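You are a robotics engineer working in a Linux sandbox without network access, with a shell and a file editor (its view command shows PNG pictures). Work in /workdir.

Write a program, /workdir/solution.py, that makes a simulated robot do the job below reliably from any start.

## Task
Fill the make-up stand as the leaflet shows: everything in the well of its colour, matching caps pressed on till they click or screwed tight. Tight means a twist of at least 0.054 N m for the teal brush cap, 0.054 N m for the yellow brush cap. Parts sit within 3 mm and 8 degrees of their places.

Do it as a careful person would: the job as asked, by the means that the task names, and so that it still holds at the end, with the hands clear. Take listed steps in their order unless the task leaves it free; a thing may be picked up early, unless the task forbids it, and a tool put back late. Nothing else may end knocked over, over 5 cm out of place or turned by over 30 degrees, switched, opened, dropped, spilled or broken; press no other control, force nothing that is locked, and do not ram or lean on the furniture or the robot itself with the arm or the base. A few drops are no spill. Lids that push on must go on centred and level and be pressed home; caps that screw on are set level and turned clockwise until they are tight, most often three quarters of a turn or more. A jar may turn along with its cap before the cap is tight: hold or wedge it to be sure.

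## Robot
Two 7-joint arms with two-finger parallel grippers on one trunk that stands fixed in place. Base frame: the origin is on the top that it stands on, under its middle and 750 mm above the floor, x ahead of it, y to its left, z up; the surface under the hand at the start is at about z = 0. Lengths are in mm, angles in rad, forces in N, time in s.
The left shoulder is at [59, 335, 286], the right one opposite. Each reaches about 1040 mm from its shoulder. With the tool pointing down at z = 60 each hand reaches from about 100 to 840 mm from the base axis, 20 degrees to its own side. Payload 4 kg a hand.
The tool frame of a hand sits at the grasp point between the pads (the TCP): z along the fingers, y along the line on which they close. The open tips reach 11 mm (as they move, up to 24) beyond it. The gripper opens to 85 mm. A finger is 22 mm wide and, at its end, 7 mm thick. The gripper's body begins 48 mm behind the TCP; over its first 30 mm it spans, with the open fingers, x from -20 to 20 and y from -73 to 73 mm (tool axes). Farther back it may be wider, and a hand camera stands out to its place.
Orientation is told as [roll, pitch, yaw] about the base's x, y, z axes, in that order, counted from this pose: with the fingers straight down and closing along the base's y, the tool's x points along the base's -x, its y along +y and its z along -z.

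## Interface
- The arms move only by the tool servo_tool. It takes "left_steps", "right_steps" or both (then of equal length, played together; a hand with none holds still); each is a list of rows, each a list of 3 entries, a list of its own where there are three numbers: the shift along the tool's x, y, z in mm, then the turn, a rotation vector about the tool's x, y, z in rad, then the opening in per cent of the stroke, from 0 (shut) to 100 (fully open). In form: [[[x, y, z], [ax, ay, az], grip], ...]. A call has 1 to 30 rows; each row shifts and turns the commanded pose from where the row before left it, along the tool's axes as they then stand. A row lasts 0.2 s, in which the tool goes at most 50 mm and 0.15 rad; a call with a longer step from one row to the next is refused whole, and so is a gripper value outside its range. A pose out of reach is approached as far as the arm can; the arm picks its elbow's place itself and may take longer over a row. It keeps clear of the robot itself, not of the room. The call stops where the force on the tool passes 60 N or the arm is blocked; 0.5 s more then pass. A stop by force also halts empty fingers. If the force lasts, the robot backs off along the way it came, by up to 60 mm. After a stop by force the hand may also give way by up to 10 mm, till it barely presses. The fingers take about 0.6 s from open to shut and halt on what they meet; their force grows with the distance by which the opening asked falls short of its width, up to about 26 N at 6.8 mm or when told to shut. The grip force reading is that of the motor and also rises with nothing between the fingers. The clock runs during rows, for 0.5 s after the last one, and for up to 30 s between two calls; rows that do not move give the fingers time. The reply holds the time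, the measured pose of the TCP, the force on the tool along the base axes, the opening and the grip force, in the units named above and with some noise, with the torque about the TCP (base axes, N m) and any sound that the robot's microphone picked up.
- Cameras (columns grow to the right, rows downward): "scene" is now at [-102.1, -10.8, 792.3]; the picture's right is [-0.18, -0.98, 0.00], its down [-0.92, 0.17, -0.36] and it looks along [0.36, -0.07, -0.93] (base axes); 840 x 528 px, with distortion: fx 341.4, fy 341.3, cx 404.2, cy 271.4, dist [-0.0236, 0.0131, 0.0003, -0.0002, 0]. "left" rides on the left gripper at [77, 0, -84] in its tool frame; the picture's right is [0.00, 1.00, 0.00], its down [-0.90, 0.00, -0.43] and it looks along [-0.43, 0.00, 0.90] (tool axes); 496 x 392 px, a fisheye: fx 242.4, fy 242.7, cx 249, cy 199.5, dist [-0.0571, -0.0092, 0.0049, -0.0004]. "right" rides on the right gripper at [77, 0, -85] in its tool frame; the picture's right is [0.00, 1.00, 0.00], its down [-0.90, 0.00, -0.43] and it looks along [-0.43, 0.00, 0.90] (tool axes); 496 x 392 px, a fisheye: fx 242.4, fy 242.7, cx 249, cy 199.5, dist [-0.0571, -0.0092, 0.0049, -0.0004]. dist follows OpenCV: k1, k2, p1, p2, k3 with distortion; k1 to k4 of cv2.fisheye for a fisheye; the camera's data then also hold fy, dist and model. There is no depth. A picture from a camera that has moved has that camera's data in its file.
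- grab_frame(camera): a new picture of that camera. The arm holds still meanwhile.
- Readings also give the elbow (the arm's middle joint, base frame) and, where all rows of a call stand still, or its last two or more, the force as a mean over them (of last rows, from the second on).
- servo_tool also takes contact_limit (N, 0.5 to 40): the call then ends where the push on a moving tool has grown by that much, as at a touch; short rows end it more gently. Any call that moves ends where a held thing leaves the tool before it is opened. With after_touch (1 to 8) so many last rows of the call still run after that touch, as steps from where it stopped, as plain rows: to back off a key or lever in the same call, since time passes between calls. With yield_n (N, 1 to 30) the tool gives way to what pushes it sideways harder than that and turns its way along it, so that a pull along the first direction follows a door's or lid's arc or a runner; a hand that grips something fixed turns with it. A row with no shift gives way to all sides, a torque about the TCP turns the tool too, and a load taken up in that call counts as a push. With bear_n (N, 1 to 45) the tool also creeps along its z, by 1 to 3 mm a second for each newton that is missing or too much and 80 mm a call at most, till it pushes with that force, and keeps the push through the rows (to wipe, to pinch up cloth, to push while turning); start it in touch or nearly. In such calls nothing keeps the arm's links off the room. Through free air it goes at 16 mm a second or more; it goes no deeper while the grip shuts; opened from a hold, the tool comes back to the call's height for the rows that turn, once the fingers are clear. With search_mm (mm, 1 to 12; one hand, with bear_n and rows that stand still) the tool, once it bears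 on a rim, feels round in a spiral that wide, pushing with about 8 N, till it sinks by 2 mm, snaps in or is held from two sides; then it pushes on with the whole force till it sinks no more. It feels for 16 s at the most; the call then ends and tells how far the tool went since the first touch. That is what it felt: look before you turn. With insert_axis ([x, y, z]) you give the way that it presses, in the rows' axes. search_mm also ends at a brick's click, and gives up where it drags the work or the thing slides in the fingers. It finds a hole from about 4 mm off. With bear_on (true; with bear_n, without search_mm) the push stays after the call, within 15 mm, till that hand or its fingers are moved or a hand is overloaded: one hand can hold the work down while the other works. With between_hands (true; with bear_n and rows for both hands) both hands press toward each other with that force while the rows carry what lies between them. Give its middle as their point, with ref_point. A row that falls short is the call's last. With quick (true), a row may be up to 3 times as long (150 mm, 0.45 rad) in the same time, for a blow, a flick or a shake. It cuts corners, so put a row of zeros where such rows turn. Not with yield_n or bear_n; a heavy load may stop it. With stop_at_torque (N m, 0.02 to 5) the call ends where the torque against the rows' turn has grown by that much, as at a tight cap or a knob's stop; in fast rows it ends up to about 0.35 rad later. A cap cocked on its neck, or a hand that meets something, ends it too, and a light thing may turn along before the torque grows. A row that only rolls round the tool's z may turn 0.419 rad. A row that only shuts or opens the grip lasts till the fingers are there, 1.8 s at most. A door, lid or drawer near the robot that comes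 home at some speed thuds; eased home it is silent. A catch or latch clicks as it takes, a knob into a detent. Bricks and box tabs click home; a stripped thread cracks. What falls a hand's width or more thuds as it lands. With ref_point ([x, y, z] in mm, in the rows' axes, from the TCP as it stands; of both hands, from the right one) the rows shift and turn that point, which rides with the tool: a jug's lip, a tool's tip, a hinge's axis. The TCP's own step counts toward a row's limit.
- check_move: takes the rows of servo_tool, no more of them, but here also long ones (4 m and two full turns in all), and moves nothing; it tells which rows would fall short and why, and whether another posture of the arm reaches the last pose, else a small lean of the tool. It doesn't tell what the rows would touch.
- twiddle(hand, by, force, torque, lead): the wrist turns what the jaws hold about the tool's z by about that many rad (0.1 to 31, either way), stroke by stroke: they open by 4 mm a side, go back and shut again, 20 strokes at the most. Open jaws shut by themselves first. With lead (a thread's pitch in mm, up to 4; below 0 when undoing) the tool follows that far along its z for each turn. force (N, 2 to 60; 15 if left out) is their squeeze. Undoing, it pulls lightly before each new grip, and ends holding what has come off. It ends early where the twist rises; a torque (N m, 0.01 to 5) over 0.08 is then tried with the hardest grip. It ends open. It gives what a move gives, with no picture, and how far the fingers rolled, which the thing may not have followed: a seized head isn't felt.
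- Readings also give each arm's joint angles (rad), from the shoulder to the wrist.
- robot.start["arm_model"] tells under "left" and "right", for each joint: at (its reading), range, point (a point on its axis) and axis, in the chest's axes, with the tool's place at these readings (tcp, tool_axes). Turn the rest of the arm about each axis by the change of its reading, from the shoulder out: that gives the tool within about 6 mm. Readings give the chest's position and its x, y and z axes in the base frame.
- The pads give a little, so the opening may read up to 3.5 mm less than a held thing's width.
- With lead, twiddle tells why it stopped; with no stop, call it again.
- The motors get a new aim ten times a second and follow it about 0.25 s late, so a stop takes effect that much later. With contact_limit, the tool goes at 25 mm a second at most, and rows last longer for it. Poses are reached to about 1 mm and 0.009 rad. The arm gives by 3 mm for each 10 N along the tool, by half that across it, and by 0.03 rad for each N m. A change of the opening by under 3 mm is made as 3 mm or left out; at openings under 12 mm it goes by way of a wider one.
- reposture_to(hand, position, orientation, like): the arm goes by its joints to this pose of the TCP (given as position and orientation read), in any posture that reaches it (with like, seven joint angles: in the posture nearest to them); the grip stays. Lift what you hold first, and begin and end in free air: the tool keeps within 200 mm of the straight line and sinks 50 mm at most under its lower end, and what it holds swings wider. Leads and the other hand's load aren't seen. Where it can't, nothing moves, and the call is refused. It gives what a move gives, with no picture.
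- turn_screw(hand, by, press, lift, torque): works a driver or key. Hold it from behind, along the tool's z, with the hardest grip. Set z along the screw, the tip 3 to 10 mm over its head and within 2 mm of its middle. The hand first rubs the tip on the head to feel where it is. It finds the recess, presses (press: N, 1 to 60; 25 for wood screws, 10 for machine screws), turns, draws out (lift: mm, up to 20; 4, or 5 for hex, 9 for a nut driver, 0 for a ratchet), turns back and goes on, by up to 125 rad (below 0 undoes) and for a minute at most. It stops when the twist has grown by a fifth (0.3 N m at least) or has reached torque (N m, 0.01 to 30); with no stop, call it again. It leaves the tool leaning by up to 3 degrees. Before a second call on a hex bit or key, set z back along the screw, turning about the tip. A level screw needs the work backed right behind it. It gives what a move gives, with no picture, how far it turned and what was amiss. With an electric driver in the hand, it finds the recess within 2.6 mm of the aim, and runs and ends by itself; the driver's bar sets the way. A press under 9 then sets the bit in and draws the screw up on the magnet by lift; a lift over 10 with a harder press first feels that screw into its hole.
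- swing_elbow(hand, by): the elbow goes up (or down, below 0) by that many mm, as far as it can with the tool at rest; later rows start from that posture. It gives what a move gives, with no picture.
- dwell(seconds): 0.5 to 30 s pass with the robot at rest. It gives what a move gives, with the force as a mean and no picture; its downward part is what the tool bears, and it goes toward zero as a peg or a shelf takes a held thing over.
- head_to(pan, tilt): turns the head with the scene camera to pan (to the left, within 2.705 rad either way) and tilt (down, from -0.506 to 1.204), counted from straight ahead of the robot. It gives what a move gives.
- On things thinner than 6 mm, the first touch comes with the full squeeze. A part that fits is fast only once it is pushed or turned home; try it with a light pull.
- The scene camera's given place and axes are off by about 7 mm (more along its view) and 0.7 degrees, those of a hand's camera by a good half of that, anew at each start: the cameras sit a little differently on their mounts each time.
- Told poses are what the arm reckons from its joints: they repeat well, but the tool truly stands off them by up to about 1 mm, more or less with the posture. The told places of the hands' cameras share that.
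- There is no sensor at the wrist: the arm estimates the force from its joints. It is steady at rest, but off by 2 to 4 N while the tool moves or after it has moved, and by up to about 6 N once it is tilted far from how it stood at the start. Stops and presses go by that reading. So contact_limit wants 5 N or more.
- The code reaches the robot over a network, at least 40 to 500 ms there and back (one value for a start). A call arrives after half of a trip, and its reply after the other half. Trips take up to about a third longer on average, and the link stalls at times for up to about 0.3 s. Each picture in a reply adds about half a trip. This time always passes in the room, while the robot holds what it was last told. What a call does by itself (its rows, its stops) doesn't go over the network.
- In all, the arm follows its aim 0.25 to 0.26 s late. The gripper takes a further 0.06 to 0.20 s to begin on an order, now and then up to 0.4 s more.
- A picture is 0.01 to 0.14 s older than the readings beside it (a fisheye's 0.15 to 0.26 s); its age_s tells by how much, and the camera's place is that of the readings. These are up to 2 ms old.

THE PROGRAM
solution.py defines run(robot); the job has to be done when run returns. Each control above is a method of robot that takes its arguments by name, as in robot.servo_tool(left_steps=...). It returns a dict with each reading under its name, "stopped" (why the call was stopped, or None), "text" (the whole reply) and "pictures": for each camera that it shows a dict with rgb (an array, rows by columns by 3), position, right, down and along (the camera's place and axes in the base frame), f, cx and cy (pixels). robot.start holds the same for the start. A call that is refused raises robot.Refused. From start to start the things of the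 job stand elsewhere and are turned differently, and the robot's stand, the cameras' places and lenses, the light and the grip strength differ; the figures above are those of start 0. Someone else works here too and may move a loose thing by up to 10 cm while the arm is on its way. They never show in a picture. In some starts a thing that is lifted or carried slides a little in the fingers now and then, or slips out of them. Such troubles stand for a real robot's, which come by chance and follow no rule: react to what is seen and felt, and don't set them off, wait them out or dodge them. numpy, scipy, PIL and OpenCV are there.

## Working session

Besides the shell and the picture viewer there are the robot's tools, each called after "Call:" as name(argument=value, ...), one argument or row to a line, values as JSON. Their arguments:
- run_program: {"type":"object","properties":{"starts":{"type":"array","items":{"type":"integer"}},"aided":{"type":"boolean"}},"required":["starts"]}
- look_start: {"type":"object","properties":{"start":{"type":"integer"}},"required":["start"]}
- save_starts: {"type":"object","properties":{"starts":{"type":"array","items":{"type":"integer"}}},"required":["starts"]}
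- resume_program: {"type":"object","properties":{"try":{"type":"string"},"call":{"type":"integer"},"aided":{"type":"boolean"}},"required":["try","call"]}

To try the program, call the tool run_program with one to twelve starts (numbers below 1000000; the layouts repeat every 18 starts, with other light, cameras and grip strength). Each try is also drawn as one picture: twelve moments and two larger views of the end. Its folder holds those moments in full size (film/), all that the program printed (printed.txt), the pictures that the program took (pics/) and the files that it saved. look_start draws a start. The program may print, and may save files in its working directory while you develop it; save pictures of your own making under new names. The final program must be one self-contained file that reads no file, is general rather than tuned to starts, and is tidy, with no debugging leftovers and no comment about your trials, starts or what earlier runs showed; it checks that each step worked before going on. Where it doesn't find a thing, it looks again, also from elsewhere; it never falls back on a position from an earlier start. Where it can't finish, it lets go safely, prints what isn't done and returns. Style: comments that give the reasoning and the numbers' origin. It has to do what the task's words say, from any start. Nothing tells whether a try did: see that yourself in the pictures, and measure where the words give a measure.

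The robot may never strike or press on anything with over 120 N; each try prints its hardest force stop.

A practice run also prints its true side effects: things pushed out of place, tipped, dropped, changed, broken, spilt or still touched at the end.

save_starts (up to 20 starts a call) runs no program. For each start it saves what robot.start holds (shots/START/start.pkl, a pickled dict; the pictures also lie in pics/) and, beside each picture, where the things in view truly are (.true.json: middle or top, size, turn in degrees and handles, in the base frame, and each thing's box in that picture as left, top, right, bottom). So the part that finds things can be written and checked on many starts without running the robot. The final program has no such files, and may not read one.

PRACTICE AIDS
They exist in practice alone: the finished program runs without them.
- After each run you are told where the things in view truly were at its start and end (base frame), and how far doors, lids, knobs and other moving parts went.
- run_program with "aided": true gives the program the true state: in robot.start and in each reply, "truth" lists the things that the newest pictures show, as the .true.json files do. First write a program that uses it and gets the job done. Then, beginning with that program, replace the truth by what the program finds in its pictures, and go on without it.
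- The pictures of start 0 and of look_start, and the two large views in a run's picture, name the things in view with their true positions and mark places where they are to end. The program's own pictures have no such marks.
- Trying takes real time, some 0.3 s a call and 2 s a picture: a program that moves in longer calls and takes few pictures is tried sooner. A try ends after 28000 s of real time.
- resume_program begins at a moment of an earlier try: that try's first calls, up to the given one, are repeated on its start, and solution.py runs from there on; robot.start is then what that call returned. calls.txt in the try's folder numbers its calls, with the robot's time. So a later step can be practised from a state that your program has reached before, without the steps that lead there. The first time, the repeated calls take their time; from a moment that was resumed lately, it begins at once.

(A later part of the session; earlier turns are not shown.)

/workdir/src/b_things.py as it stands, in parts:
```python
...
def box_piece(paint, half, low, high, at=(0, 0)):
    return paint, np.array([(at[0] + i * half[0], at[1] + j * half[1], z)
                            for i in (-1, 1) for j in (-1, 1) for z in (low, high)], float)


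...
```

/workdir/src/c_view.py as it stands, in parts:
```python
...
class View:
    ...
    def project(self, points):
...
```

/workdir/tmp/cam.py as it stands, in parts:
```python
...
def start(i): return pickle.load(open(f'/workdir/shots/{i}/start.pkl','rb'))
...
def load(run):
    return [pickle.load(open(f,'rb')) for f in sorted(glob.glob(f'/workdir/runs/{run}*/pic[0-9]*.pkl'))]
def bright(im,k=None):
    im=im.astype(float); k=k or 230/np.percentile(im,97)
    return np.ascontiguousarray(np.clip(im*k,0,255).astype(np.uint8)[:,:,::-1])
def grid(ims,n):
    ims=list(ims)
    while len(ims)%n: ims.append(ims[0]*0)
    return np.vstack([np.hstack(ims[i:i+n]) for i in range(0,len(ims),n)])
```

Call:
run_program(
  starts=[3,5,14,15],
  aided=true,
)

```text
start 3: the program ran to its end; ended at 35 s after 27 calls; force stops 0; side effects: none; picture: runs/005_start3/film.png
truly, at the start (base frame, mm): make-up stand middle [271.0, -66.0, 15.0], turned -91.0 degrees; pink lipstick middle [184.0, 135.0, 36.0], turned -87.0 degrees; red lipstick middle [292.0, 277.0, 44.0], turned 126.0 degrees; purple lipstick middle [382.0, 257.0, 44.0], turned -98.0 degrees; orange lipstick middle [262.0, 215.0, 44.0], turned 162.0 degrees; teal nail polish middle [157.0, 232.0, 14.0], turned -107.0 degrees; yellow nail polish middle [436.0, 247.0, 29.0], turned -130.0 degrees; blue blusher brush middle [385.0, 160.0, 65.0], turned 90.0 degrees; pink lipstick cap middle [443.0, -359.0, 10.0], turned 89.0 degrees; red lipstick cap middle [299.0, -442.0, 10.0], turned 0.0 degrees; purple lipstick cap middle [265.0, -191.0, 23.0], turned -169.0 degrees; orange lipstick cap middle [417.0, -295.0, 30.0], turned 162.0 degrees; teal brush cap middle [371.0, -299.0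, 18.0], turned 19.0 degrees; yellow brush cap middle [324.0, -299.0, 18.0], turned -44.0 degrees; make-up stand leaflet middle [557.0, -89.0, 133.0], turned -86.0 degrees; make-up stand fittings board middle [310.0, -310.0, 17.0], turned -90.0 degrees
truly, at the end (base frame, mm): make-up stand middle [271.0, -66.0, 15.0], turned -91.0 degrees; pink lipstick middle [184.0, 135.0, 36.0], turned -87.0 degrees; red lipstick middle [292.0, 277.0, 44.0], turned 126.0 degrees; purple lipstick middle [382.0, 257.0, 44.0], turned -98.0 degrees; orange lipstick middle [262.0, 215.0, 44.0], turned 162.0 degrees; teal nail polish middle [157.0, 232.0, 14.0], turned -107.0 degrees; yellow nail polish middle [436.0, 247.0, 29.0], turned -130.0 degrees; blue blusher brush middle [385.0, 160.0, 65.0], turned 90.0 degrees; pink lipstick cap middle [443.0, -359.0, 10.0], turned 89.0 degrees; red lipstick cap middle [299.0, -442.0, 10.0], turned 0.0 degrees; purple lipstick cap middle [265.0, -191.0, 23.0], turned -169.0 degrees; orange lipstick cap middle [417.0, -295.0, 30.0], turned 162.0 degrees; teal brush cap middle [371.0, -299.0, 18.0], turned 19.0 degrees; yellow brush cap middle [324.0, -299.0, 18.0], turned -44.0 degrees; make-up stand fittings board middle [310.0, -310.0, 17.0], turned -90.0 degrees; make-up stand leaflet middle [557.0, -89.0, 133.0], turned -86.0 degrees
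truly, parts that move: trolley castor turns from 0 (shut) to 360 (open) degrees: 62.3 at the start, 62.3 to 62.3 on the way, 62.3 at the end

start 5: the program ran to its end; ended at 34 s after 27 calls; force stops 0; side effects: trolley was pushed out of place; picture: runs/005_start5/film.png
truly, at the start (base frame, mm): make-up stand middle [235.0, 63.0, 15.0], turned -92.0 degrees; pink lipstick middle [152.0, 210.0, 44.0], turned 72.0 degrees; red lipstick middle [223.0, 321.0, 44.0], turned 152.0 degrees; purple lipstick middle [212.0, 439.0, 9.0], turned -177.0 degrees; orange lipstick middle [173.0, 385.0, 44.0], turned -104.0 degrees; teal nail polish middle [303.0, 316.0, 33.0], turned 100.0 degrees; yellow nail polish middle [300.0, 429.0, 14.0], turned 73.0 degrees; blue blusher brush middle [335.0, 260.0, 65.0], turned 90.0 degrees; pink lipstick cap middle [177.0, -262.0, 30.0], turned 90.0 degrees; red lipstick cap middle [124.0, -152.0, 10.0], turned 91.0 degrees; purple lipstick cap middle [272.0, -143.0, 30.0], turned -15.0 degrees; orange lipstick cap middle [250.0, -218.0, 30.0], turned -142.0 degrees; teal brush cap middle [77.0, -204.0, 10.0], turned -96.0 degrees; yellow brush cap middle [247.0, -289.0, 18.0], turned -63.0 degrees; make-up stand leaflet middle [485.0, 53.0, 133.0], turned -90.0 degrees; make-up stand parts board middle [260.0, 290.0, 16.0], turned -90.0 degrees
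truly, at the end (base frame, mm): make-up stand middle [235.0, 63.0, 15.0], turned -92.0 degrees; pink lipstick middle [152.0, 210.0, 44.0], turned 72.0 degrees; red lipstick middle [223.0, 321.0, 44.0], turned 152.0 degrees; purple lipstick middle [212.0, 439.0, 9.0], turned -177.0 degrees; orange lipstick middle [173.0, 385.0, 44.0], turned -104.0 degrees; teal nail polish middle [303.0, 316.0, 33.0], turned 100.0 degrees; yellow nail polish middle [300.0, 429.0, 14.0], turned 73.0 degrees; blue blusher brush middle [335.0, 260.0, 65.0], turned 90.0 degrees; pink lipstick cap middle [177.0, -262.0, 30.0], turned 90.0 degrees; red lipstick cap middle [124.0, -152.0, 10.0], turned 91.0 degrees; purple lipstick cap middle [272.0, -143.0, 30.0], turned -15.0 degrees; orange lipstick cap middle [250.0, -218.0, 30.0], turned -142.0 degrees; teal brush cap middle [77.0, -204.0, 10.0], turned -96.0 degrees; yellow brush cap middle [247.0, -289.0, 18.0], turned -63.0 degrees; make-up stand leaflet middle [485.0, 53.0, 133.0], turned -90.0 degrees; make-up stand parts board middle [260.0, 290.0, 16.0], turned -90.0 degrees
truly, parts that move: trolley castor turns from 0 (shut) to 360 (open) degrees: 8.5 at the start, 8.5 to 8.5 on the way, 8.5 at the end
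left [396.121 260.    217.194] stopped in row 5 (left hand): the arm was blocked (upper arm on something outside); the commanded pose is now the measured one [361.1 271.2 235. ]

start 14: the program ran to its end; ended at 36 s after 27 calls; force stops 0; side effects: none; picture: runs/005_start14/film.png
truly, at the start (base frame, mm): make-up stand middle [280.0, 3.0, 15.0], turned -81.0 degrees; pink lipstick middle [229.0, 237.0, 44.0], turned -24.0 degrees; red lipstick middle [349.0, 218.0, 44.0], turned 96.0 degrees; purple lipstick middle [406.0, 303.0, 44.0], turned 79.0 degrees; orange lipstick middle [204.0, 302.0, 44.0], turned 86.0 degrees; teal nail polish middle [274.0, 228.0, 33.0], turned 35.0 degrees; yellow nail polish middle [345.0, 333.0, 33.0], turned 151.0 degrees; blue blusher brush middle [385.0, 210.0, 65.0], turned 90.0 degrees; pink lipstick cap middle [218.0, -241.0, 30.0], turned 72.0 degrees; red lipstick cap middle [272.0, -383.0, 10.0], turned -175.0 degrees; purple lipstick cap middle [364.0, -252.0, 30.0], turned 161.0 degrees; orange lipstick cap middle [309.0, -264.0, 30.0], turned 4.0 degrees; teal brush cap middle [256.0, -137.0, 17.0], turned -149.0 degrees; yellow brush cap middle [294.0, -377.0, 10.0], turned -138.0 degrees; make-up stand leaflet middle [551.0, -72.0, 133.0], turned -96.0 degrees; make-up stand fittings board middle [310.0, -260.0, 17.0], turned -90.0 degrees
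truly, at the end (base frame, mm): make-up stand middle [280.0, 3.0, 15.0], turned -81.0 degrees; pink lipstick middle [229.0, 237.0, 44.0], turned -24.0 degrees; red lipstick middle [349.0, 218.0, 44.0], turned 96.0 degrees; purple lipstick middle [406.0, 303.0, 44.0], turned 79.0 degrees; orange lipstick middle [204.0, 302.0, 44.0], turned 86.0 degrees; teal nail polish middle [274.0, 228.0, 33.0], turned 35.0 degrees; yellow nail polish middle [345.0, 333.0, 33.0], turned 151.0 degrees; blue blusher brush middle [385.0, 210.0, 65.0], turned 90.0 degrees; pink lipstick cap middle [218.0, -241.0, 30.0], turned 72.0 degrees; red lipstick cap middle [272.0, -383.0, 10.0], turned -175.0 degrees; purple lipstick cap middle [364.0, -252.0, 30.0], turned 161.0 degrees; orange lipstick cap middle [309.0, -264.0, 30.0], turned 4.0 degrees; teal brush cap middle [256.0, -137.0, 17.0], turned -149.0 degrees; yellow brush cap middle [294.0, -377.0, 10.0], turned -138.0 degrees; make-up stand parts board middle [310.0, 240.0, 16.0], turned -90.0 degrees; make-up stand leaflet middle [551.0, -72.0, 133.0], turned -96.0 degrees
truly, parts that move: trolley castor turns from 0 (shut) to 360 (open) degrees: 32.7 at the start, 32.7 to 32.7 on the way, 32.7 at the end

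start 15: the program ran to its end; ended at 41 s after 27 calls; force stops 0; side effects: none; picture: runs/005_start15/film.png
truly, at the start (base frame, mm): make-up stand middle [218.0, -77.0, 15.0], turned 20.0 degrees; pink lipstick middle [104.0, 127.0, 9.0], turned -83.0 degrees; red lipstick middle [158.0, 267.0, 44.0], turned -111.0 degrees; purple lipstick middle [288.0, 204.0, 44.0], turned 123.0 degrees; orange lipstick middle [305.0, 243.0, 44.0], turned 125.0 degrees; teal nail polish middle [234.0, 336.0, 14.0], turned -75.0 degrees; yellow nail polish middle [414.0, 213.0, 14.0], turned -172.0 degrees; blue blusher brush middle [335.0, 160.0, 65.0], turned 90.0 degrees; pink lipstick cap middle [254.0, -311.0, 30.0], turned 101.0 degrees; red lipstick cap middle [164.0, -216.0, 30.0], turned 20.0 degrees; purple lipstick cap middle [343.0, -227.0, 30.0], turned 96.0 degrees; orange lipstick cap middle [225.0, -371.0, 30.0], turned 155.0 degrees; teal brush cap middle [196.0, -211.0, 18.0], turned -44.0 degrees; yellow brush cap middle [341.0, -382.0, 18.0], turned 90.0 degrees; make-up stand leaflet middle [503.0, -56.0, 133.0], turned -82.0 degrees; cream trolley middle [438.0, 475.0, 382.0], turned -90.0 degrees
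truly, at the end (base frame, mm): make-up stand middle [218.0, -77.0, 15.0], turned 20.0 degrees; pink lipstick middle [104.0, 127.0, 9.0], turned -83.0 degrees; red lipstick middle [158.0, 267.0, 44.0], turned -111.0 degrees; purple lipstick middle [288.0, 204.0, 44.0], turned 123.0 degrees; yellow nail polish middle [414.0, 213.0, 14.0], turned -172.0 degrees; blue blusher brush middle [335.0, 160.0, 65.0], turned 90.0 degrees; pink lipstick cap middle [254.0, -311.0, 30.0], turned 101.0 degrees; red lipstick cap middle [164.0, -216.0, 30.0], turned 20.0 degrees; purple lipstick cap middle [343.0, -227.0, 30.0], turned 96.0 degrees; orange lipstick cap middle [225.0, -371.0, 30.0], turned 155.0 degrees; teal brush cap middle [196.0, -211.0, 18.0], turned -44.0 degrees; yellow brush cap middle [341.0, -382.0, 18.0], turned 90.0 degrees; make-up stand fittings board middle [260.0, -310.0, 17.0], turned -90.0 degrees; make-up stand leaflet middle [503.0, -56.0, 133.0], turned -82.0 degrees; make-up stand parts board middle [260.0, 190.0, 16.0], turned -90.0 degrees; slate grey hand towel middle [316.0, -673.0, 66.0], its own corners [[470.0, -629.0, 88.0], [118.0, -646.0, -15.0], [159.0, -787.0, 69.0], [489.0, -815.0, 3.0]], 26% lying open
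truly, parts that move: trolley castor turns from 0 (shut) to 360 (open) degrees: 39.5 at the start, 39.5 to 39.5 on the way, 39.5 at the end
```

Call:
run_program(
  starts=[0,1,2,4,6,7,11,12,13,16,17,8],
  aided=true,
)

```text
start 0: the program ran to its end; ended at 35 s after 27 calls; force stops 0; side effects: none; picture: runs/006_start0/film.png
truly, at the start (base frame, mm): make-up stand middle [266.0, -2.0, 15.0], turned 12.0 degrees; pink lipstick middle [288.0, 329.0, 44.0], turned -28.0 degrees; red lipstick middle [357.0, 170.0, 44.0], turned 48.0 degrees; purple lipstick middle [360.0, 325.0, 44.0], turned 175.0 degrees; orange lipstick middle [156.0, 186.0, 9.0], turned 90.0 degrees; teal nail polish middle [368.0, 270.0, 33.0], turned -64.0 degrees; yellow nail polish middle [159.0, 267.0, 14.0], turned 78.0 degrees; blue blusher brush middle [385.0, 210.0, 65.0], turned 90.0 degrees; pink lipstick cap middle [172.0, -178.0, 10.0], turned -92.0 degrees; red lipstick cap middle [302.0, -230.0, 30.0], turned -82.0 degrees; purple lipstick cap middle [398.0, -137.0, 10.0], turned 179.0 degrees; orange lipstick cap middle [301.0, -358.0, 30.0], turned -163.0 degrees; teal brush cap middle [316.0, -165.0, 18.0], turned -37.0 degrees; yellow brush cap middle [339.0, -304.0, 18.0], turned -100.0 degrees; make-up stand leaflet middle [538.0, -24.0, 133.0], turned -92.0 degrees; cream trolley middle [488.0, 525.0, 382.0], turned -90.0 degrees
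truly, at the end (base frame, mm): make-up stand middle [266.0, -2.0, 15.0], turned 12.0 degrees; red lipstick middle [357.0, 170.0, 44.0], turned 48.0 degrees; purple lipstick middle [360.0, 325.0, 44.0], turned 175.0 degrees; orange lipstick middle [156.0, 186.0, 9.0], turned 90.0 degrees; yellow nail polish middle [159.0, 267.0, 14.0], turned 78.0 degrees; blue blusher brush middle [385.0, 210.0, 65.0], turned 90.0 degrees; pink lipstick cap middle [172.0, -178.0, 10.0], turned -92.0 degrees; red lipstick cap middle [302.0, -230.0, 30.0], turned -82.0 degrees; purple lipstick cap middle [398.0, -137.0, 10.0], turned 179.0 degrees; orange lipstick cap middle [301.0, -358.0, 30.0], turned -163.0 degrees; teal brush cap middle [316.0, -165.0, 18.0], turned -37.0 degrees; yellow brush cap middle [339.0, -304.0, 18.0], turned -100.0 degrees; make-up stand leaflet middle [538.0, -24.0, 133.0], turned -92.0 degrees; make-up stand parts board middle [310.0, 240.0, 16.0], turned -90.0 degrees; make-up stand fittings board middle [310.0, -260.0, 17.0], turned -90.0 degrees; top white drawer unit drawer middle [169.0, -170.0, -111.0], slid to 0.0 (shut 0.0, open 475.0)
truly, parts that move: trolley castor turns from 0 (shut) to 360 (open) degrees: 23.4 at the start, 23.4 to 23.4 on the way, 23.4 at the end; top white drawer unit drawer slides from 0 (shut) to 475 (open) mm: 0 at the start, 0 to 0 on the way, 0 at the end

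start 1: the program ran to its end; ended at 43 s after 27 calls; force stops 0; side effects: none; picture: runs/006_start1/film.png
truly, at the start (base frame, mm): make-up stand middle [269.0, -58.0, 15.0], turned 104.0 degrees; pink lipstick middle [235.0, 128.0, 44.0], turned 90.0 degrees; red lipstick middle [275.0, 132.0, 44.0], turned 97.0 degrees; purple lipstick middle [228.0, 183.0, 44.0], turned -169.0 degrees; orange lipstick middle [342.0, 187.0, 44.0], turned -174.0 degrees; teal nail polish middle [417.0, 205.0, 33.0], turned -57.0 degrees; yellow nail polish middle [363.0, 114.0, 33.0], turned -160.0 degrees; blue blusher brush middle [385.0, 160.0, 65.0], turned 90.0 degrees; pink lipstick cap middle [437.0, -383.0, 10.0], turned 75.0 degrees; red lipstick cap middle [177.0, -334.0, 10.0], turned -98.0 degrees; purple lipstick cap middle [275.0, -366.0, 30.0], turned -5.0 degrees; orange lipstick cap middle [302.0, -307.0, 30.0], turned -111.0 degrees; teal brush cap middle [186.0, -306.0, 10.0], turned 48.0 degrees; yellow brush cap middle [328.0, -254.0, 18.0], turned 141.0 degrees; make-up stand leaflet middle [561.0, -37.0, 133.0], turned -93.0 degrees; dark brown hand towel middle [488.0, -601.0, 13.0], its own corners [[571.0, -734.0, 3.0], [286.0, -634.0, 4.0], [335.0, -684.0, 4.0], [549.0, -759.0, 9.0]], 27% lying open
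truly, at the end (base frame, mm): make-up stand middle [269.0, -58.0, 15.0], turned 104.0 degrees; pink lipstick middle [235.0, 128.0, 44.0], turned 90.0 degrees; red lipstick middle [275.0, 132.0, 44.0], turned 97.0 degrees; purple lipstick middle [228.0, 183.0, 44.0], turned -169.0 degrees; orange lipstick middle [342.0, 187.0, 44.0], turned -174.0 degrees; teal nail polish middle [417.0, 205.0, 33.0], turned -57.0 degrees; yellow nail polish middle [363.0, 114.0, 33.0], turned -160.0 degrees; blue blusher brush middle [385.0, 160.0, 65.0], turned 90.0 degrees; pink lipstick cap middle [437.0, -383.0, 10.0], turned 75.0 degrees; red lipstick cap middle [177.0, -334.0, 10.0], turned -98.0 degrees; purple lipstick cap middle [275.0, -366.0, 30.0], turned -5.0 degrees; orange lipstick cap middle [302.0, -307.0, 30.0], turned -111.0 degrees; teal brush cap middle [186.0, -306.0, 10.0], turned 48.0 degrees; yellow brush cap middle [328.0, -254.0, 18.0], turned 141.0 degrees; make-up stand parts board middle [310.0, 190.0, 16.0], turned -90.0 degrees; make-up stand leaflet middle [561.0, -37.0, 133.0], turned -93.0 degrees
truly, parts that move: trolley castor turns from 0 (shut) to 360 (open) degrees: 48.9 at the start, 48.9 to 48.9 on the way, 48.9 at the end

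start 2: the program ran to its end; ended at 38 s after 27 calls; force stops 0; side effects: none; picture: runs/006_start2/film.png
truly, at the start (base frame, mm): make-up stand middle [264.0, -12.0, 15.0], turned -96.0 degrees; pink lipstick middle [403.0, 377.0, 9.0], turned 180.0 degrees; red lipstick middle [466.0, 271.0, 9.0], turned 92.0 degrees; purple lipstick middle [183.0, 170.0, 36.0], turned -86.0 degrees; orange lipstick middle [303.0, 194.0, 44.0], turned -167.0 degrees; teal nail polish middle [136.0, 185.0, 25.0], turned -53.0 degrees; yellow nail polish middle [342.0, 272.0, 33.0], turned 1.0 degrees; blue blusher brush middle [385.0, 210.0, 65.0], turned 90.0 degrees; pink lipstick cap middle [299.0, -187.0, 30.0], turned -155.0 degrees; red lipstick cap middle [442.0, -310.0, 10.0], turned 90.0 degrees; purple lipstick cap middle [215.0, -196.0, 30.0], turned 48.0 degrees; orange lipstick cap middle [360.0, -243.0, 30.0], turned 158.0 degrees; teal brush cap middle [337.0, -375.0, 10.0], turned 99.0 degrees; yellow brush cap middle [279.0, -311.0, 18.0], turned -145.0 degrees; make-up stand leaflet middle [536.0, -60.0, 133.0], turned -90.0 degrees; make-up stand fittings board middle [310.0, -260.0, 17.0], turned -90.0 degrees
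truly, at the end (base frame, mm): make-up stand middle [264.0, -12.0, 15.0], turned -96.0 degrees; pink lipstick middle [403.0, 377.0, 9.0], turned 180.0 degrees; red lipstick middle [466.0, 271.0, 9.0], turned 92.0 degrees; purple lipstick middle [183.0, 170.0, 36.0], turned -86.0 degrees; orange lipstick middle [303.0, 194.0, 44.0], turned -167.0 degrees; teal nail polish middle [136.0, 185.0, 25.0], turned -53.0 degrees; yellow nail polish middle [342.0, 272.0, 33.0], turned 1.0 degrees; blue blusher brush middle [385.0, 210.0, 65.0], turned 90.0 degrees; pink lipstick cap middle [299.0, -187.0, 30.0], turned -155.0 degrees; red lipstick cap middle [442.0, -310.0, 10.0], turned 90.0 degrees; purple lipstick cap middle [215.0, -196.0, 30.0], turned 48.0 degrees; orange lipstick cap middle [360.0, -243.0, 30.0], turned 158.0 degrees; teal brush cap middle [337.0, -375.0, 10.0], turned 99.0 degrees; yellow brush cap middle [279.0, -311.0, 18.0], turned -145.0 degrees; make-up stand leaflet middle [536.0, -60.0, 133.0], turned -90.0 degrees; make-up stand fittings board middle [310.0, -260.0, 17.0], turned -90.0 degrees
truly, parts that move: trolley castor turns from 0 (shut) to 360 (open) degrees: 0 at the start, 0 to 0 on the way, 0 at the end

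start 4: the program ran to its end; ended at 39 s after 27 calls; force stops 0; side effects: none; picture: runs/006_start4/film.png
truly, at the start (base frame, mm): make-up stand middle [281.0, 5.0, 15.0], turned 150.0 degrees; pink lipstick middle [272.0, 201.0, 44.0], turned 153.0 degrees; red lipstick middle [285.0, 387.0, 9.0], turned 1.0 degrees; purple lipstick middle [395.0, 293.0, 44.0], turned -173.0 degrees; orange lipstick middle [159.0, 284.0, 9.0], turned -86.0 degrees; teal nail polish middle [350.0, 373.0, 14.0], turned -142.0 degrees; yellow nail polish middle [242.0, 246.0, 33.0], turned 85.0 degrees; blue blusher brush middle [385.0, 210.0, 65.0], turned 90.0 degrees; pink lipstick cap middle [442.0, -350.0, 10.0], turned -91.0 degrees; red lipstick cap middle [381.0, -300.0, 30.0], turned 85.0 degrees; purple lipstick cap middle [443.0, -280.0, 10.0], turned -101.0 degrees; orange lipstick cap middle [390.0, -216.0, 30.0], turned 33.0 degrees; teal brush cap middle [221.0, -332.0, 18.0], turned -114.0 degrees; yellow brush cap middle [344.0, -171.0, 18.0], turned -55.0 degrees; make-up stand leaflet middle [525.0, -6.0, 133.0], turned -91.0 degrees; make-up stand parts board middle [310.0, 240.0, 16.0], turned -90.0 degrees
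truly, at the end (base frame, mm): make-up stand middle [281.0, 5.0, 15.0], turned 150.0 degrees; pink lipstick middle [272.0, 201.0, 44.0], turned 153.0 degrees; red lipstick middle [285.0, 387.0, 9.0], turned 1.0 degrees; purple lipstick middle [395.0, 293.0, 44.0], turned -173.0 degrees; orange lipstick middle [159.0, 284.0, 9.0], turned -86.0 degrees; teal nail polish middle [350.0, 373.0, 14.0], turned -142.0 degrees; yellow nail polish middle [242.0, 246.0, 33.0], turned 85.0 degrees; blue blusher brush middle [385.0, 210.0, 65.0], turned 90.0 degrees; pink lipstick cap middle [442.0, -350.0, 10.0], turned -91.0 degrees; red lipstick cap middle [381.0, -300.0, 30.0], turned 85.0 degrees; purple lipstick cap middle [443.0, -280.0, 10.0], turned -101.0 degrees; orange lipstick cap middle [390.0, -216.0, 30.0], turned 33.0 degrees; teal brush cap middle [221.0, -332.0, 18.0], turned -114.0 degrees; yellow brush cap middle [344.0, -171.0, 18.0], turned -55.0 degrees; make-up stand leaflet middle [525.0, -6.0, 133.0], turned -91.0 degrees; make-up stand parts board middle [310.0, 240.0, 16.0], turned -90.0 degrees
truly, parts that move: trolley castor turns from 0 (shut) to 360 (open) degrees: 59.8 at the start, 59.8 to 59.8 on the way, 59.8 at the end

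start 6: the program ran to its end; ended at 32 s after 27 calls; force stops 0; side effects: none; picture: runs/006_start6/film.png
truly, at the start (base frame, mm): make-up stand middle [261.0, -14.0, 15.0], turned 13.0 degrees; pink lipstick middle [414.0, 339.0, 44.0], turned 138.0 degrees; red lipstick middle [346.0, 271.0, 44.0], turned -138.0 degrees; purple lipstick middle [343.0, 335.0, 44.0], turned 3.0 degrees; orange lipstick middle [228.0, 336.0, 44.0], turned -87.0 degrees; teal nail polish middle [267.0, 223.0, 33.0], turned 115.0 degrees; yellow nail polish middle [286.0, 384.0, 14.0], turned 172.0 degrees; blue blusher brush middle [385.0, 210.0, 65.0], turned 90.0 degrees; pink lipstick cap middle [358.0, -248.0, 30.0], turned -173.0 degrees; red lipstick cap middle [304.0, -134.0, 10.0], turned -175.0 degrees; purple lipstick cap middle [412.0, -283.0, 30.0], turned 22.0 degrees; orange lipstick cap middle [315.0, -252.0, 30.0], turned -121.0 degrees; teal brush cap middle [384.0, -387.0, 12.0], turned -3.0 degrees; yellow brush cap middle [262.0, -294.0, 18.0], turned 126.0 degrees; make-up stand leaflet middle [545.0, 10.0, 133.0], turned -91.0 degrees; make-up stand parts board middle [310.0, 240.0, 16.0], turned -90.0 degrees
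truly, at the end (base frame, mm): make-up stand middle [261.0, -14.0, 15.0], turned 13.0 degrees; pink lipstick middle [414.0, 339.0, 44.0], turned 138.0 degrees; red lipstick middle [346.0, 271.0, 44.0], turned -138.0 degrees; purple lipstick middle [343.0, 335.0, 44.0], turned 3.0 degrees; orange lipstick middle [228.0, 336.0, 44.0], turned -87.0 degrees; teal nail polish middle [267.0, 223.0, 33.0], turned 115.0 degrees; yellow nail polish middle [286.0, 384.0, 14.0], turned 172.0 degrees; blue blusher brush middle [385.0, 210.0, 65.0], turned 90.0 degrees; pink lipstick cap middle [358.0, -248.0, 30.0], turned -173.0 degrees; red lipstick cap middle [304.0, -134.0, 10.0], turned -175.0 degrees; purple lipstick cap middle [412.0, -283.0, 30.0], turned 22.0 degrees; orange lipstick cap middle [315.0, -252.0, 30.0], turned -121.0 degrees; teal brush cap middle [384.0, -387.0, 12.0], turned -3.0 degrees; yellow brush cap middle [262.0, -294.0, 18.0], turned 126.0 degrees; make-up stand leaflet middle [545.0, 10.0, 133.0], turned -91.0 degrees; make-up stand fittings board middle [310.0, -260.0, 17.0], turned -90.0 degrees
truly, parts that move: trolley castor turns from 0 (shut) to 360 (open) degrees: 60.3 at the start, 60.3 to 60.3 on the way, 60.3 at the end

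start 7: the program ran to its end; ended at 31 s after 27 calls; force stops 0; side effects: trolley was pushed out of place; picture: runs/006_start7/film.png
truly, at the start (base frame, mm): make-up stand middle [288.0, 6.0, 15.0], turned -87.0 degrees; pink lipstick middle [357.0, 256.0, 44.0], turned 45.0 degrees; red lipstick middle [164.0, 324.0, 9.0], turned -90.0 degrees; purple lipstick middle [370.0, 332.0, 44.0], turned 88.0 degrees; orange lipstick middle [265.0, 252.0, 44.0], turned 126.0 degrees; teal nail polish middle [204.0, 234.0, 33.0], turned 77.0 degrees; yellow nail polish middle [332.0, 199.0, 33.0], turned -107.0 degrees; blue blusher brush middle [385.0, 210.0, 65.0], turned 90.0 degrees; pink lipstick cap middle [329.0, -356.0, 30.0], turned 107.0 degrees; red lipstick cap middle [409.0, -322.0, 30.0], turned 86.0 degrees; purple lipstick cap middle [328.0, -136.0, 10.0], turned -4.0 degrees; orange lipstick cap middle [366.0, -318.0, 30.0], turned 103.0 degrees; teal brush cap middle [234.0, -237.0, 18.0], turned 138.0 degrees; yellow brush cap middle [221.0, -170.0, 18.0], turned 59.0 degrees; make-up stand parts board middle [310.0, 240.0, 16.0], turned -90.0 degrees; cream trolley middle [488.0, 525.0, 382.0], turned -90.0 degrees
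truly, at the end (base frame, mm): make-up stand middle [288.0, 6.0, 15.0], turned -87.0 degrees; pink lipstick middle [357.0, 256.0, 44.0], turned 45.0 degrees; red lipstick middle [164.0, 324.0, 9.0], turned -90.0 degrees; purple lipstick middle [370.0, 332.0, 44.0], turned 88.0 degrees; orange lipstick middle [265.0, 252.0, 44.0], turned 126.0 degrees; teal nail polish middle [204.0, 234.0, 33.0], turned 77.0 degrees; yellow nail polish middle [332.0, 199.0, 33.0], turned -107.0 degrees; blue blusher brush middle [385.0, 210.0, 65.0], turned 90.0 degrees; pink lipstick cap middle [329.0, -356.0, 30.0], turned 107.0 degrees; red lipstick cap middle [409.0, -322.0, 30.0], turned 86.0 degrees; purple lipstick cap middle [328.0, -136.0, 10.0], turned -4.0 degrees; orange lipstick cap middle [366.0, -318.0, 30.0], turned 103.0 degrees; teal brush cap middle [234.0, -237.0, 18.0], turned 138.0 degrees; yellow brush cap middle [221.0, -170.0, 18.0], turned 59.0 degrees; make-up stand leaflet middle [556.0, -18.0, 133.0], turned -82.0 degrees; make-up stand parts board middle [310.0, 240.0, 16.0], turned -90.0 degrees
truly, parts that move: trolley castor turns from 0 (shut) to 360 (open) degrees: -7.8 at the start, -7.8 to 35.8 on the way, 35.8 at the end
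left [446.121 210.    217.194] stopped in row 5 (left hand): the arm was blocked (upper arm on something outside); the commanded pose is now the measured one [428.7 215.9 257.3]

start 11: the program ran to its end; ended at 30 s after 27 calls; force stops 0; side effects: none; picture: runs/006_start11/film.png
truly, at the start (base frame, mm): make-up stand middle [288.0, 1.0, 15.0], turned -82.0 degrees; pink lipstick middle [255.0, 383.0, 9.0], turned -177.0 degrees; red lipstick middle [346.0, 325.0, 44.0], turned -17.0 degrees; purple lipstick middle [277.0, 263.0, 44.0], turned 107.0 degrees; orange lipstick middle [462.0, 320.0, 10.0], turned -93.0 degrees; teal nail polish middle [365.0, 163.0, 33.0], turned 133.0 degrees; yellow nail polish middle [363.0, 269.0, 33.0], turned 122.0 degrees; blue blusher brush middle [385.0, 210.0, 65.0], turned 90.0 degrees; pink lipstick cap middle [304.0, -170.0, 30.0], turned -143.0 degrees; red lipstick cap middle [334.0, -242.0, 30.0], turned -139.0 degrees; purple lipstick cap middle [442.0, -314.0, 10.0], turned 90.0 degrees; orange lipstick cap middle [411.0, -135.0, 10.0], turned -3.0 degrees; teal brush cap middle [411.0, -283.0, 18.0], turned -37.0 degrees; yellow brush cap middle [219.0, -383.0, 10.0], turned -85.0 degrees; make-up stand leaflet middle [536.0, -26.0, 133.0], turned -92.0 degrees; make-up stand parts board middle [310.0, 240.0, 16.0], turned -90.0 degrees
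truly, at the end (base frame, mm): make-up stand middle [288.0, 1.0, 15.0], turned -82.0 degrees; pink lipstick middle [255.0, 383.0, 9.0], turned -177.0 degrees; red lipstick middle [346.0, 325.0, 44.0], turned -17.0 degrees; purple lipstick middle [277.0, 263.0, 44.0], turned 107.0 degrees; orange lipstick middle [462.0, 320.0, 10.0], turned -93.0 degrees; teal nail polish middle [365.0, 163.0, 33.0], turned 133.0 degrees; yellow nail polish middle [363.0, 269.0, 33.0], turned 122.0 degrees; blue blusher brush middle [385.0, 210.0, 65.0], turned 90.0 degrees; pink lipstick cap middle [304.0, -170.0, 30.0], turned -143.0 degrees; red lipstick cap middle [334.0, -242.0, 30.0], turned -139.0 degrees; purple lipstick cap middle [442.0, -314.0, 10.0], turned 90.0 degrees; orange lipstick cap middle [411.0, -135.0, 10.0], turned -3.0 degrees; teal brush cap middle [411.0, -283.0, 18.0], turned -37.0 degrees; yellow brush cap middle [219.0, -383.0, 10.0], turned -85.0 degrees; make-up stand leaflet middle [536.0, -26.0, 133.0], turned -92.0 degrees; make-up stand parts board middle [310.0, 240.0, 16.0], turned -90.0 degrees
truly, parts that move: trolley castor turns from 0 (shut) to 360 (open) degrees: 66.5 at the start, 66.5 to 66.5 on the way, 66.5 at the end

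start 12: the program ran to its end; ended at 43 s after 27 calls; force stops 0; side effects: none; picture: runs/006_start12/film.png
truly, at the start (base frame, mm): make-up stand middle [279.0, -37.0, 15.0], turned -175.0 degrees; pink lipstick middle [327.0, 281.0, 44.0], turned -179.0 degrees; red lipstick middle [285.0, 281.0, 44.0], turned 166.0 degrees; purple lipstick middle [158.0, 321.0, 9.0], turned 90.0 degrees; orange lipstick middle [375.0, 315.0, 44.0], turned -36.0 degrees; teal nail polish middle [311.0, 382.0, 14.0], turned -171.0 degrees; yellow nail polish middle [329.0, 167.0, 33.0], turned -59.0 degrees; blue blusher brush middle [385.0, 210.0, 65.0], turned 90.0 degrees; pink lipstick cap middle [409.0, -348.0, 30.0], turned -109.0 degrees; red lipstick cap middle [236.0, -245.0, 30.0], turned -111.0 degrees; purple lipstick cap middle [314.0, -137.0, 10.0], turned -180.0 degrees; orange lipstick cap middle [359.0, -287.0, 30.0], turned 33.0 degrees; teal brush cap middle [389.0, -195.0, 18.0], turned -76.0 degrees; yellow brush cap middle [196.0, -310.0, 17.0], turned -89.0 degrees; make-up stand leaflet middle [554.0, -22.0, 133.0], turned -90.0 degrees; make-up stand parts board middle [310.0, 240.0, 16.0], turned -90.0 degrees
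truly, at the end (base frame, mm): make-up stand middle [279.0, -37.0, 15.0], turned -175.0 degrees; pink lipstick middle [327.0, 281.0, 44.0], turned -179.0 degrees; red lipstick middle [285.0, 281.0, 44.0], turned 166.0 degrees; purple lipstick middle [158.0, 321.0, 9.0], turned 90.0 degrees; orange lipstick middle [375.0, 315.0, 44.0], turned -36.0 degrees; teal nail polish middle [311.0, 382.0, 14.0], turned -171.0 degrees; yellow nail polish middle [329.0, 167.0, 33.0], turned -59.0 degrees; blue blusher brush middle [385.0, 210.0, 65.0], turned 90.0 degrees; pink lipstick cap middle [409.0, -348.0, 30.0], turned -109.0 degrees; red lipstick cap middle [236.0, -245.0, 30.0], turned -111.0 degrees; purple lipstick cap middle [314.0, -137.0, 10.0], turned -180.0 degrees; orange lipstick cap middle [359.0, -287.0, 30.0], turned 33.0 degrees; teal brush cap middle [389.0, -195.0, 18.0], turned -76.0 degrees; yellow brush cap middle [196.0, -310.0, 17.0], turned -89.0 degrees; make-up stand fittings board middle [310.0, -260.0, 17.0], turned -90.0 degrees; make-up stand leaflet middle [554.0, -22.0, 133.0], turned -90.0 degrees
truly, parts that move: trolley castor turns from 0 (shut) to 360 (open) degrees: 45 at the start, 45 to 45 on the way, 45 at the end

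start 13: the program ran to its end; ended at 31 s after 27 calls; force stops 0; side effects: none; picture: runs/006_start13/film.png
truly, at the start (base frame, mm): make-up stand middle [267.0, -15.0, 15.0], turned -92.0 degrees; pink lipstick middle [411.0, 323.0, 44.0], turned -68.0 degrees; red lipstick middle [337.0, 276.0, 44.0], turned -174.0 degrees; purple lipstick middle [468.0, 277.0, 9.0], turned 89.0 degrees; orange lipstick middle [339.0, 211.0, 44.0], turned -4.0 degrees; teal nail polish middle [264.0, 162.0, 33.0], turned -33.0 degrees; yellow nail polish middle [358.0, 326.0, 33.0], turned -36.0 degrees; blue blusher brush middle [385.0, 210.0, 65.0], turned 90.0 degrees; pink lipstick cap middle [235.0, -203.0, 30.0], turned 132.0 degrees; red lipstick cap middle [341.0, -381.0, 10.0], turned -1.0 degrees; purple lipstick cap middle [393.0, -305.0, 30.0], turned 1.0 degrees; orange lipstick cap middle [288.0, -248.0, 30.0], turned -58.0 degrees; teal brush cap middle [403.0, -397.0, 10.0], turned -97.0 degrees; yellow brush cap middle [395.0, -206.0, 18.0], turned 62.0 degrees; make-up stand leaflet middle [549.0, -60.0, 133.0], turned -91.0 degrees; make-up stand parts board middle [310.0, 240.0, 16.0], turned -90.0 degrees
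truly, at the end (base frame, mm): make-up stand middle [267.0, -15.0, 15.0], turned -92.0 degrees; pink lipstick middle [411.0, 323.0, 44.0], turned -68.0 degrees; red lipstick middle [337.0, 276.0, 44.0], turned -174.0 degrees; purple lipstick middle [468.0, 277.0, 9.0], turned 89.0 degrees; orange lipstick middle [339.0, 211.0, 44.0], turned -4.0 degrees; teal nail polish middle [264.0, 162.0, 33.0], turned -33.0 degrees; yellow nail polish middle [358.0, 326.0, 33.0], turned -36.0 degrees; blue blusher brush middle [385.0, 210.0, 65.0], turned 90.0 degrees; pink lipstick cap middle [235.0, -203.0, 30.0], turned 132.0 degrees; red lipstick cap middle [341.0, -381.0, 10.0], turned -1.0 degrees; purple lipstick cap middle [393.0, -305.0, 30.0], turned 1.0 degrees; orange lipstick cap middle [288.0, -248.0, 30.0], turned -58.0 degrees; teal brush cap middle [403.0, -397.0, 10.0], turned -97.0 degrees; yellow brush cap middle [395.0, -206.0, 18.0], turned 62.0 degrees; make-up stand fittings board middle [311.0, -255.0, 17.0], turned -95.0 degrees; make-up stand leaflet middle [549.0, -60.0, 133.0], turned -91.0 degrees
truly, parts that move: trolley castor turns from 0 (shut) to 360 (open) degrees: 53.6 at the start, 53.6 to 53.6 on the way, 53.6 at the end

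start 16: the program ran to its end; ended at 40 s after 27 calls; force stops 0; side effects: trolley was pushed out of place; picture: runs/006_start16/film.png
truly, at the start (base frame, mm): make-up stand middle [275.0, -13.0, 15.0], turned -95.0 degrees; pink lipstick middle [157.0, 251.0, 9.0], turned -89.0 degrees; red lipstick middle [207.0, 166.0, 44.0], turned -53.0 degrees; purple lipstick middle [153.0, 281.0, 9.0], turned -89.0 degrees; orange lipstick middle [368.0, 169.0, 44.0], turned 143.0 degrees; teal nail polish middle [238.0, 213.0, 33.0], turned 170.0 degrees; yellow nail polish middle [367.0, 281.0, 33.0], turned -59.0 degrees; blue blusher brush middle [385.0, 210.0, 65.0], turned 90.0 degrees; pink lipstick cap middle [328.0, -161.0, 30.0], turned -154.0 degrees; red lipstick cap middle [218.0, -273.0, 30.0], turned 1.0 degrees; purple lipstick cap middle [390.0, -293.0, 30.0], turned 76.0 degrees; orange lipstick cap middle [267.0, -350.0, 30.0], turned 110.0 degrees; teal brush cap middle [380.0, -171.0, 18.0], turned 10.0 degrees; yellow brush cap middle [207.0, -235.0, 18.0], turned 175.0 degrees; make-up stand leaflet middle [540.0, -1.0, 133.0], turned -90.0 degrees; cream trolley middle [488.0, 525.0, 382.0], turned -90.0 degrees
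truly, at the end (base frame, mm): make-up stand middle [275.0, -13.0, 15.0], turned -95.0 degrees; pink lipstick middle [157.0, 251.0, 9.0], turned -89.0 degrees; red lipstick middle [207.0, 166.0, 44.0], turned -53.0 degrees; purple lipstick middle [153.0, 281.0, 9.0], turned -89.0 degrees; orange lipstick middle [368.0, 169.0, 44.0], turned 143.0 degrees; teal nail polish middle [238.0, 213.0, 33.0], turned 170.0 degrees; yellow nail polish middle [367.0, 281.0, 33.0], turned -59.0 degrees; blue blusher brush middle [385.0, 210.0, 65.0], turned 90.0 degrees; pink lipstick cap middle [328.0, -161.0, 30.0], turned -154.0 degrees; red lipstick cap middle [218.0, -273.0, 30.0], turned 1.0 degrees; purple lipstick cap middle [390.0, -293.0, 30.0], turned 76.0 degrees; orange lipstick cap middle [267.0, -350.0, 30.0], turned 110.0 degrees; teal brush cap middle [380.0, -171.0, 18.0], turned 10.0 degrees; yellow brush cap middle [207.0, -235.0, 18.0], turned 175.0 degrees; make-up stand leaflet middle [540.0, -1.0, 133.0], turned -90.0 degrees; make-up stand fittings board middle [310.0, -256.0, 17.0], turned -87.0 degrees
truly, parts that move: trolley castor turns from 0 (shut) to 360 (open) degrees: 8.3 at the start, 8.3 to 8.3 on the way, 8.3 at the end
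left [446.121 210.    217.194] stopped in row 5 (left hand): the arm was blocked (upper arm on something outside); the commanded pose is now the measured one [423.2 214.  261.6]

start 17: the program ran to its end; ended at 36 s after 27 calls; force stops 0; side effects: none; picture: runs/006_start17/film.png
truly, at the start (base frame, mm): make-up stand middle [267.0, -108.0, 15.0], turned -92.0 degrees; pink lipstick middle [381.0, 283.0, 9.0], turned -1.0 degrees; red lipstick middle [355.0, 154.0, 44.0], turned -41.0 degrees; purple lipstick middle [333.0, 283.0, 9.0], turned 180.0 degrees; orange lipstick middle [313.0, 115.0, 44.0], turned 49.0 degrees; teal nail polish middle [249.0, 159.0, 33.0], turned 87.0 degrees; yellow nail polish middle [326.0, 63.0, 33.0], turned -172.0 degrees; blue blusher brush middle [385.0, 110.0, 65.0], turned 90.0 degrees; pink lipstick cap middle [219.0, -373.0, 30.0], turned -167.0 degrees; red lipstick cap middle [164.0, -273.0, 10.0], turned 90.0 degrees; purple lipstick cap middle [294.0, -263.0, 30.0], turned 54.0 degrees; orange lipstick cap middle [248.0, -330.0, 30.0], turned 161.0 degrees; teal brush cap middle [278.0, -277.0, 18.0], turned 27.0 degrees; yellow brush cap middle [289.0, -370.0, 18.0], turned -147.0 degrees; make-up stand leaflet middle [542.0, -126.0, 133.0], turned -85.0 degrees; make-up stand fittings board middle [310.0, -360.0, 17.0], turned -90.0 degrees
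truly, at the end (base frame, mm): make-up stand middle [267.0, -108.0, 15.0], turned -92.0 degrees; pink lipstick middle [381.0, 283.0, 9.0], turned -1.0 degrees; red lipstick middle [355.0, 154.0, 44.0], turned -41.0 degrees; purple lipstick middle [333.0, 283.0, 9.0], turned 180.0 degrees; orange lipstick middle [313.0, 115.0, 44.0], turned 49.0 degrees; teal nail polish middle [249.0, 159.0, 33.0], turned 87.0 degrees; yellow nail polish middle [326.0, 63.0, 33.0], turned -172.0 degrees; blue blusher brush middle [385.0, 110.0, 65.0], turned 90.0 degrees; pink lipstick cap middle [219.0, -373.0, 30.0], turned -167.0 degrees; red lipstick cap middle [164.0, -273.0, 10.0], turned 90.0 degrees; purple lipstick cap middle [294.0, -263.0, 30.0], turned 54.0 degrees; orange lipstick cap middle [248.0, -330.0, 30.0], turned 161.0 degrees; teal brush cap middle [278.0, -277.0, 18.0], turned 27.0 degrees; yellow brush cap middle [289.0, -370.0, 18.0], turned -147.0 degrees; make-up stand leaflet middle [542.0, -126.0, 133.0], turned -85.0 degrees; make-up stand parts board middle [310.0, 140.0, 16.0], turned -90.0 degrees
truly, parts that move: trolley castor turns from 0 (shut) to 360 (open) degrees: 38.3 at the start, 38.3 to 38.3 on the way, 38.3 at the end

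start 8: the program ran to its end; ended at 33 s after 27 calls; force stops 0; side effects: trolley was pushed out of place; picture: runs/006_start8/film.png
truly, at the start (base frame, mm): make-up stand middle [281.0, 87.0, 15.0], turned -179.0 degrees; pink lipstick middle [287.0, 217.0, 44.0], turned 14.0 degrees; red lipstick middle [335.0, 255.0, 44.0], turned 89.0 degrees; purple lipstick middle [280.0, 281.0, 44.0], turned 63.0 degrees; orange lipstick middle [204.0, 217.0, 44.0], turned -41.0 degrees; teal nail polish middle [206.0, 336.0, 33.0], turned -135.0 degrees; yellow nail polish middle [391.0, 321.0, 33.0], turned 28.0 degrees; blue blusher brush middle [385.0, 260.0, 65.0], turned 90.0 degrees; pink lipstick cap middle [293.0, -277.0, 30.0], turned 135.0 degrees; red lipstick cap middle [395.0, -260.0, 30.0], turned 76.0 degrees; purple lipstick cap middle [205.0, -291.0, 30.0], turned -159.0 degrees; orange lipstick cap middle [219.0, -166.0, 30.0], turned 53.0 degrees; teal brush cap middle [357.0, -114.0, 18.0], turned 75.0 degrees; yellow brush cap middle [192.0, -217.0, 16.0], turned -98.0 degrees; cream trolley middle [488.0, 575.0, 382.0], turned -90.0 degrees; make-up stand leaflet middle [547.0, 58.0, 133.0], turned -95.0 degrees
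truly, at the end (base frame, mm): make-up stand middle [281.0, 87.0, 15.0], turned -179.0 degrees; pink lipstick middle [287.0, 217.0, 44.0], turned 14.0 degrees; red lipstick middle [335.0, 255.0, 44.0], turned 89.0 degrees; purple lipstick middle [280.0, 281.0, 44.0], turned 63.0 degrees; orange lipstick middle [204.0, 217.0, 44.0], turned -41.0 degrees; teal nail polish middle [206.0, 336.0, 33.0], turned -135.0 degrees; yellow nail polish middle [391.0, 321.0, 33.0], turned 28.0 degrees; blue blusher brush middle [385.0, 260.0, 65.0], turned 90.0 degrees; pink lipstick cap middle [293.0, -277.0, 30.0], turned 135.0 degrees; red lipstick cap middle [395.0, -260.0, 30.0], turned 76.0 degrees; purple lipstick cap middle [205.0, -291.0, 30.0], turned -159.0 degrees; orange lipstick cap middle [219.0, -166.0, 30.0], turned 53.0 degrees; teal brush cap middle [357.0, -114.0, 18.0], turned 75.0 degrees; yellow brush cap middle [192.0, -217.0, 16.0], turned -98.0 degrees; make-up stand parts board middle [310.0, 290.0, 16.0], turned -90.0 degrees; make-up stand leaflet middle [547.0, 58.0, 133.0], turned -95.0 degrees
truly, parts that move: trolley castor turns from 0 (shut) to 360 (open) degrees: 10.2 at the start, 10.2 to 10.2 on the way, 10.2 at the end
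left [446.121 260.    217.194] stopped in row 5 (left hand): the arm was blocked (upper arm on something outside); the commanded pose is now the measured one [429.9 293.4 259.2]
```

```bash
cd /workdir/tmp; ls ../runs; cat > t7.py <<'E'
import sys,time;sys.path.insert(0,'../src')
from c_view import *
import cam
s=cam.start(5);print(s['left_joint angles'],s['left_elbow'])
D=cam.load('005_start5');print(D[0]['r']['left_joint angles'],D[0]['r']['left_elbow'])
ims=[]
for i,c in ((5,(438,575)),(17,(488,425)),(1,(488,475)),(8,(488,575))):
    p=cam.start(i)['pictures']['scene'];o=cv2.resize(cam.bright(p['rgb'][:340,:420]),None,fx=2,fy=2,interpolation=cv2.INTER_CUBIC)
    C=box_piece('',(188,117.5),40,724,c)[1]
    for a in range(8):
        for b in (1,2,4):
            if not a&b:
                for u in cam.project(p,np.linspace(C[a],C[a+b],40)):
                    if abs(u).max()<2000: cv2.circle(o,(int(u[0]*2),int(u[1]*2)),1,(0,0,255))
    ims.append(o)
cv2.imwrite('m.png',cam.grid(ims,2))
E
python3 t7.py
```

```text
002_start2
003_start2
004_start9
005_start14
005_start15
005_start3
005_start5
006_start0
006_start1
006_start11
006_start12
006_start13
006_start16
006_start17
006_start2
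006_start4
006_start6
006_start7
006_start8
[1.367, -0.412, 0.745, 2.194, 0.288, 1.269, 2.389] [34.1, 492.0, 672.9]
[2.536, -0.604, 2.059, 1.724, 0.316, 1.524, 2.541] [261.0, 451.0, 634.9]
```

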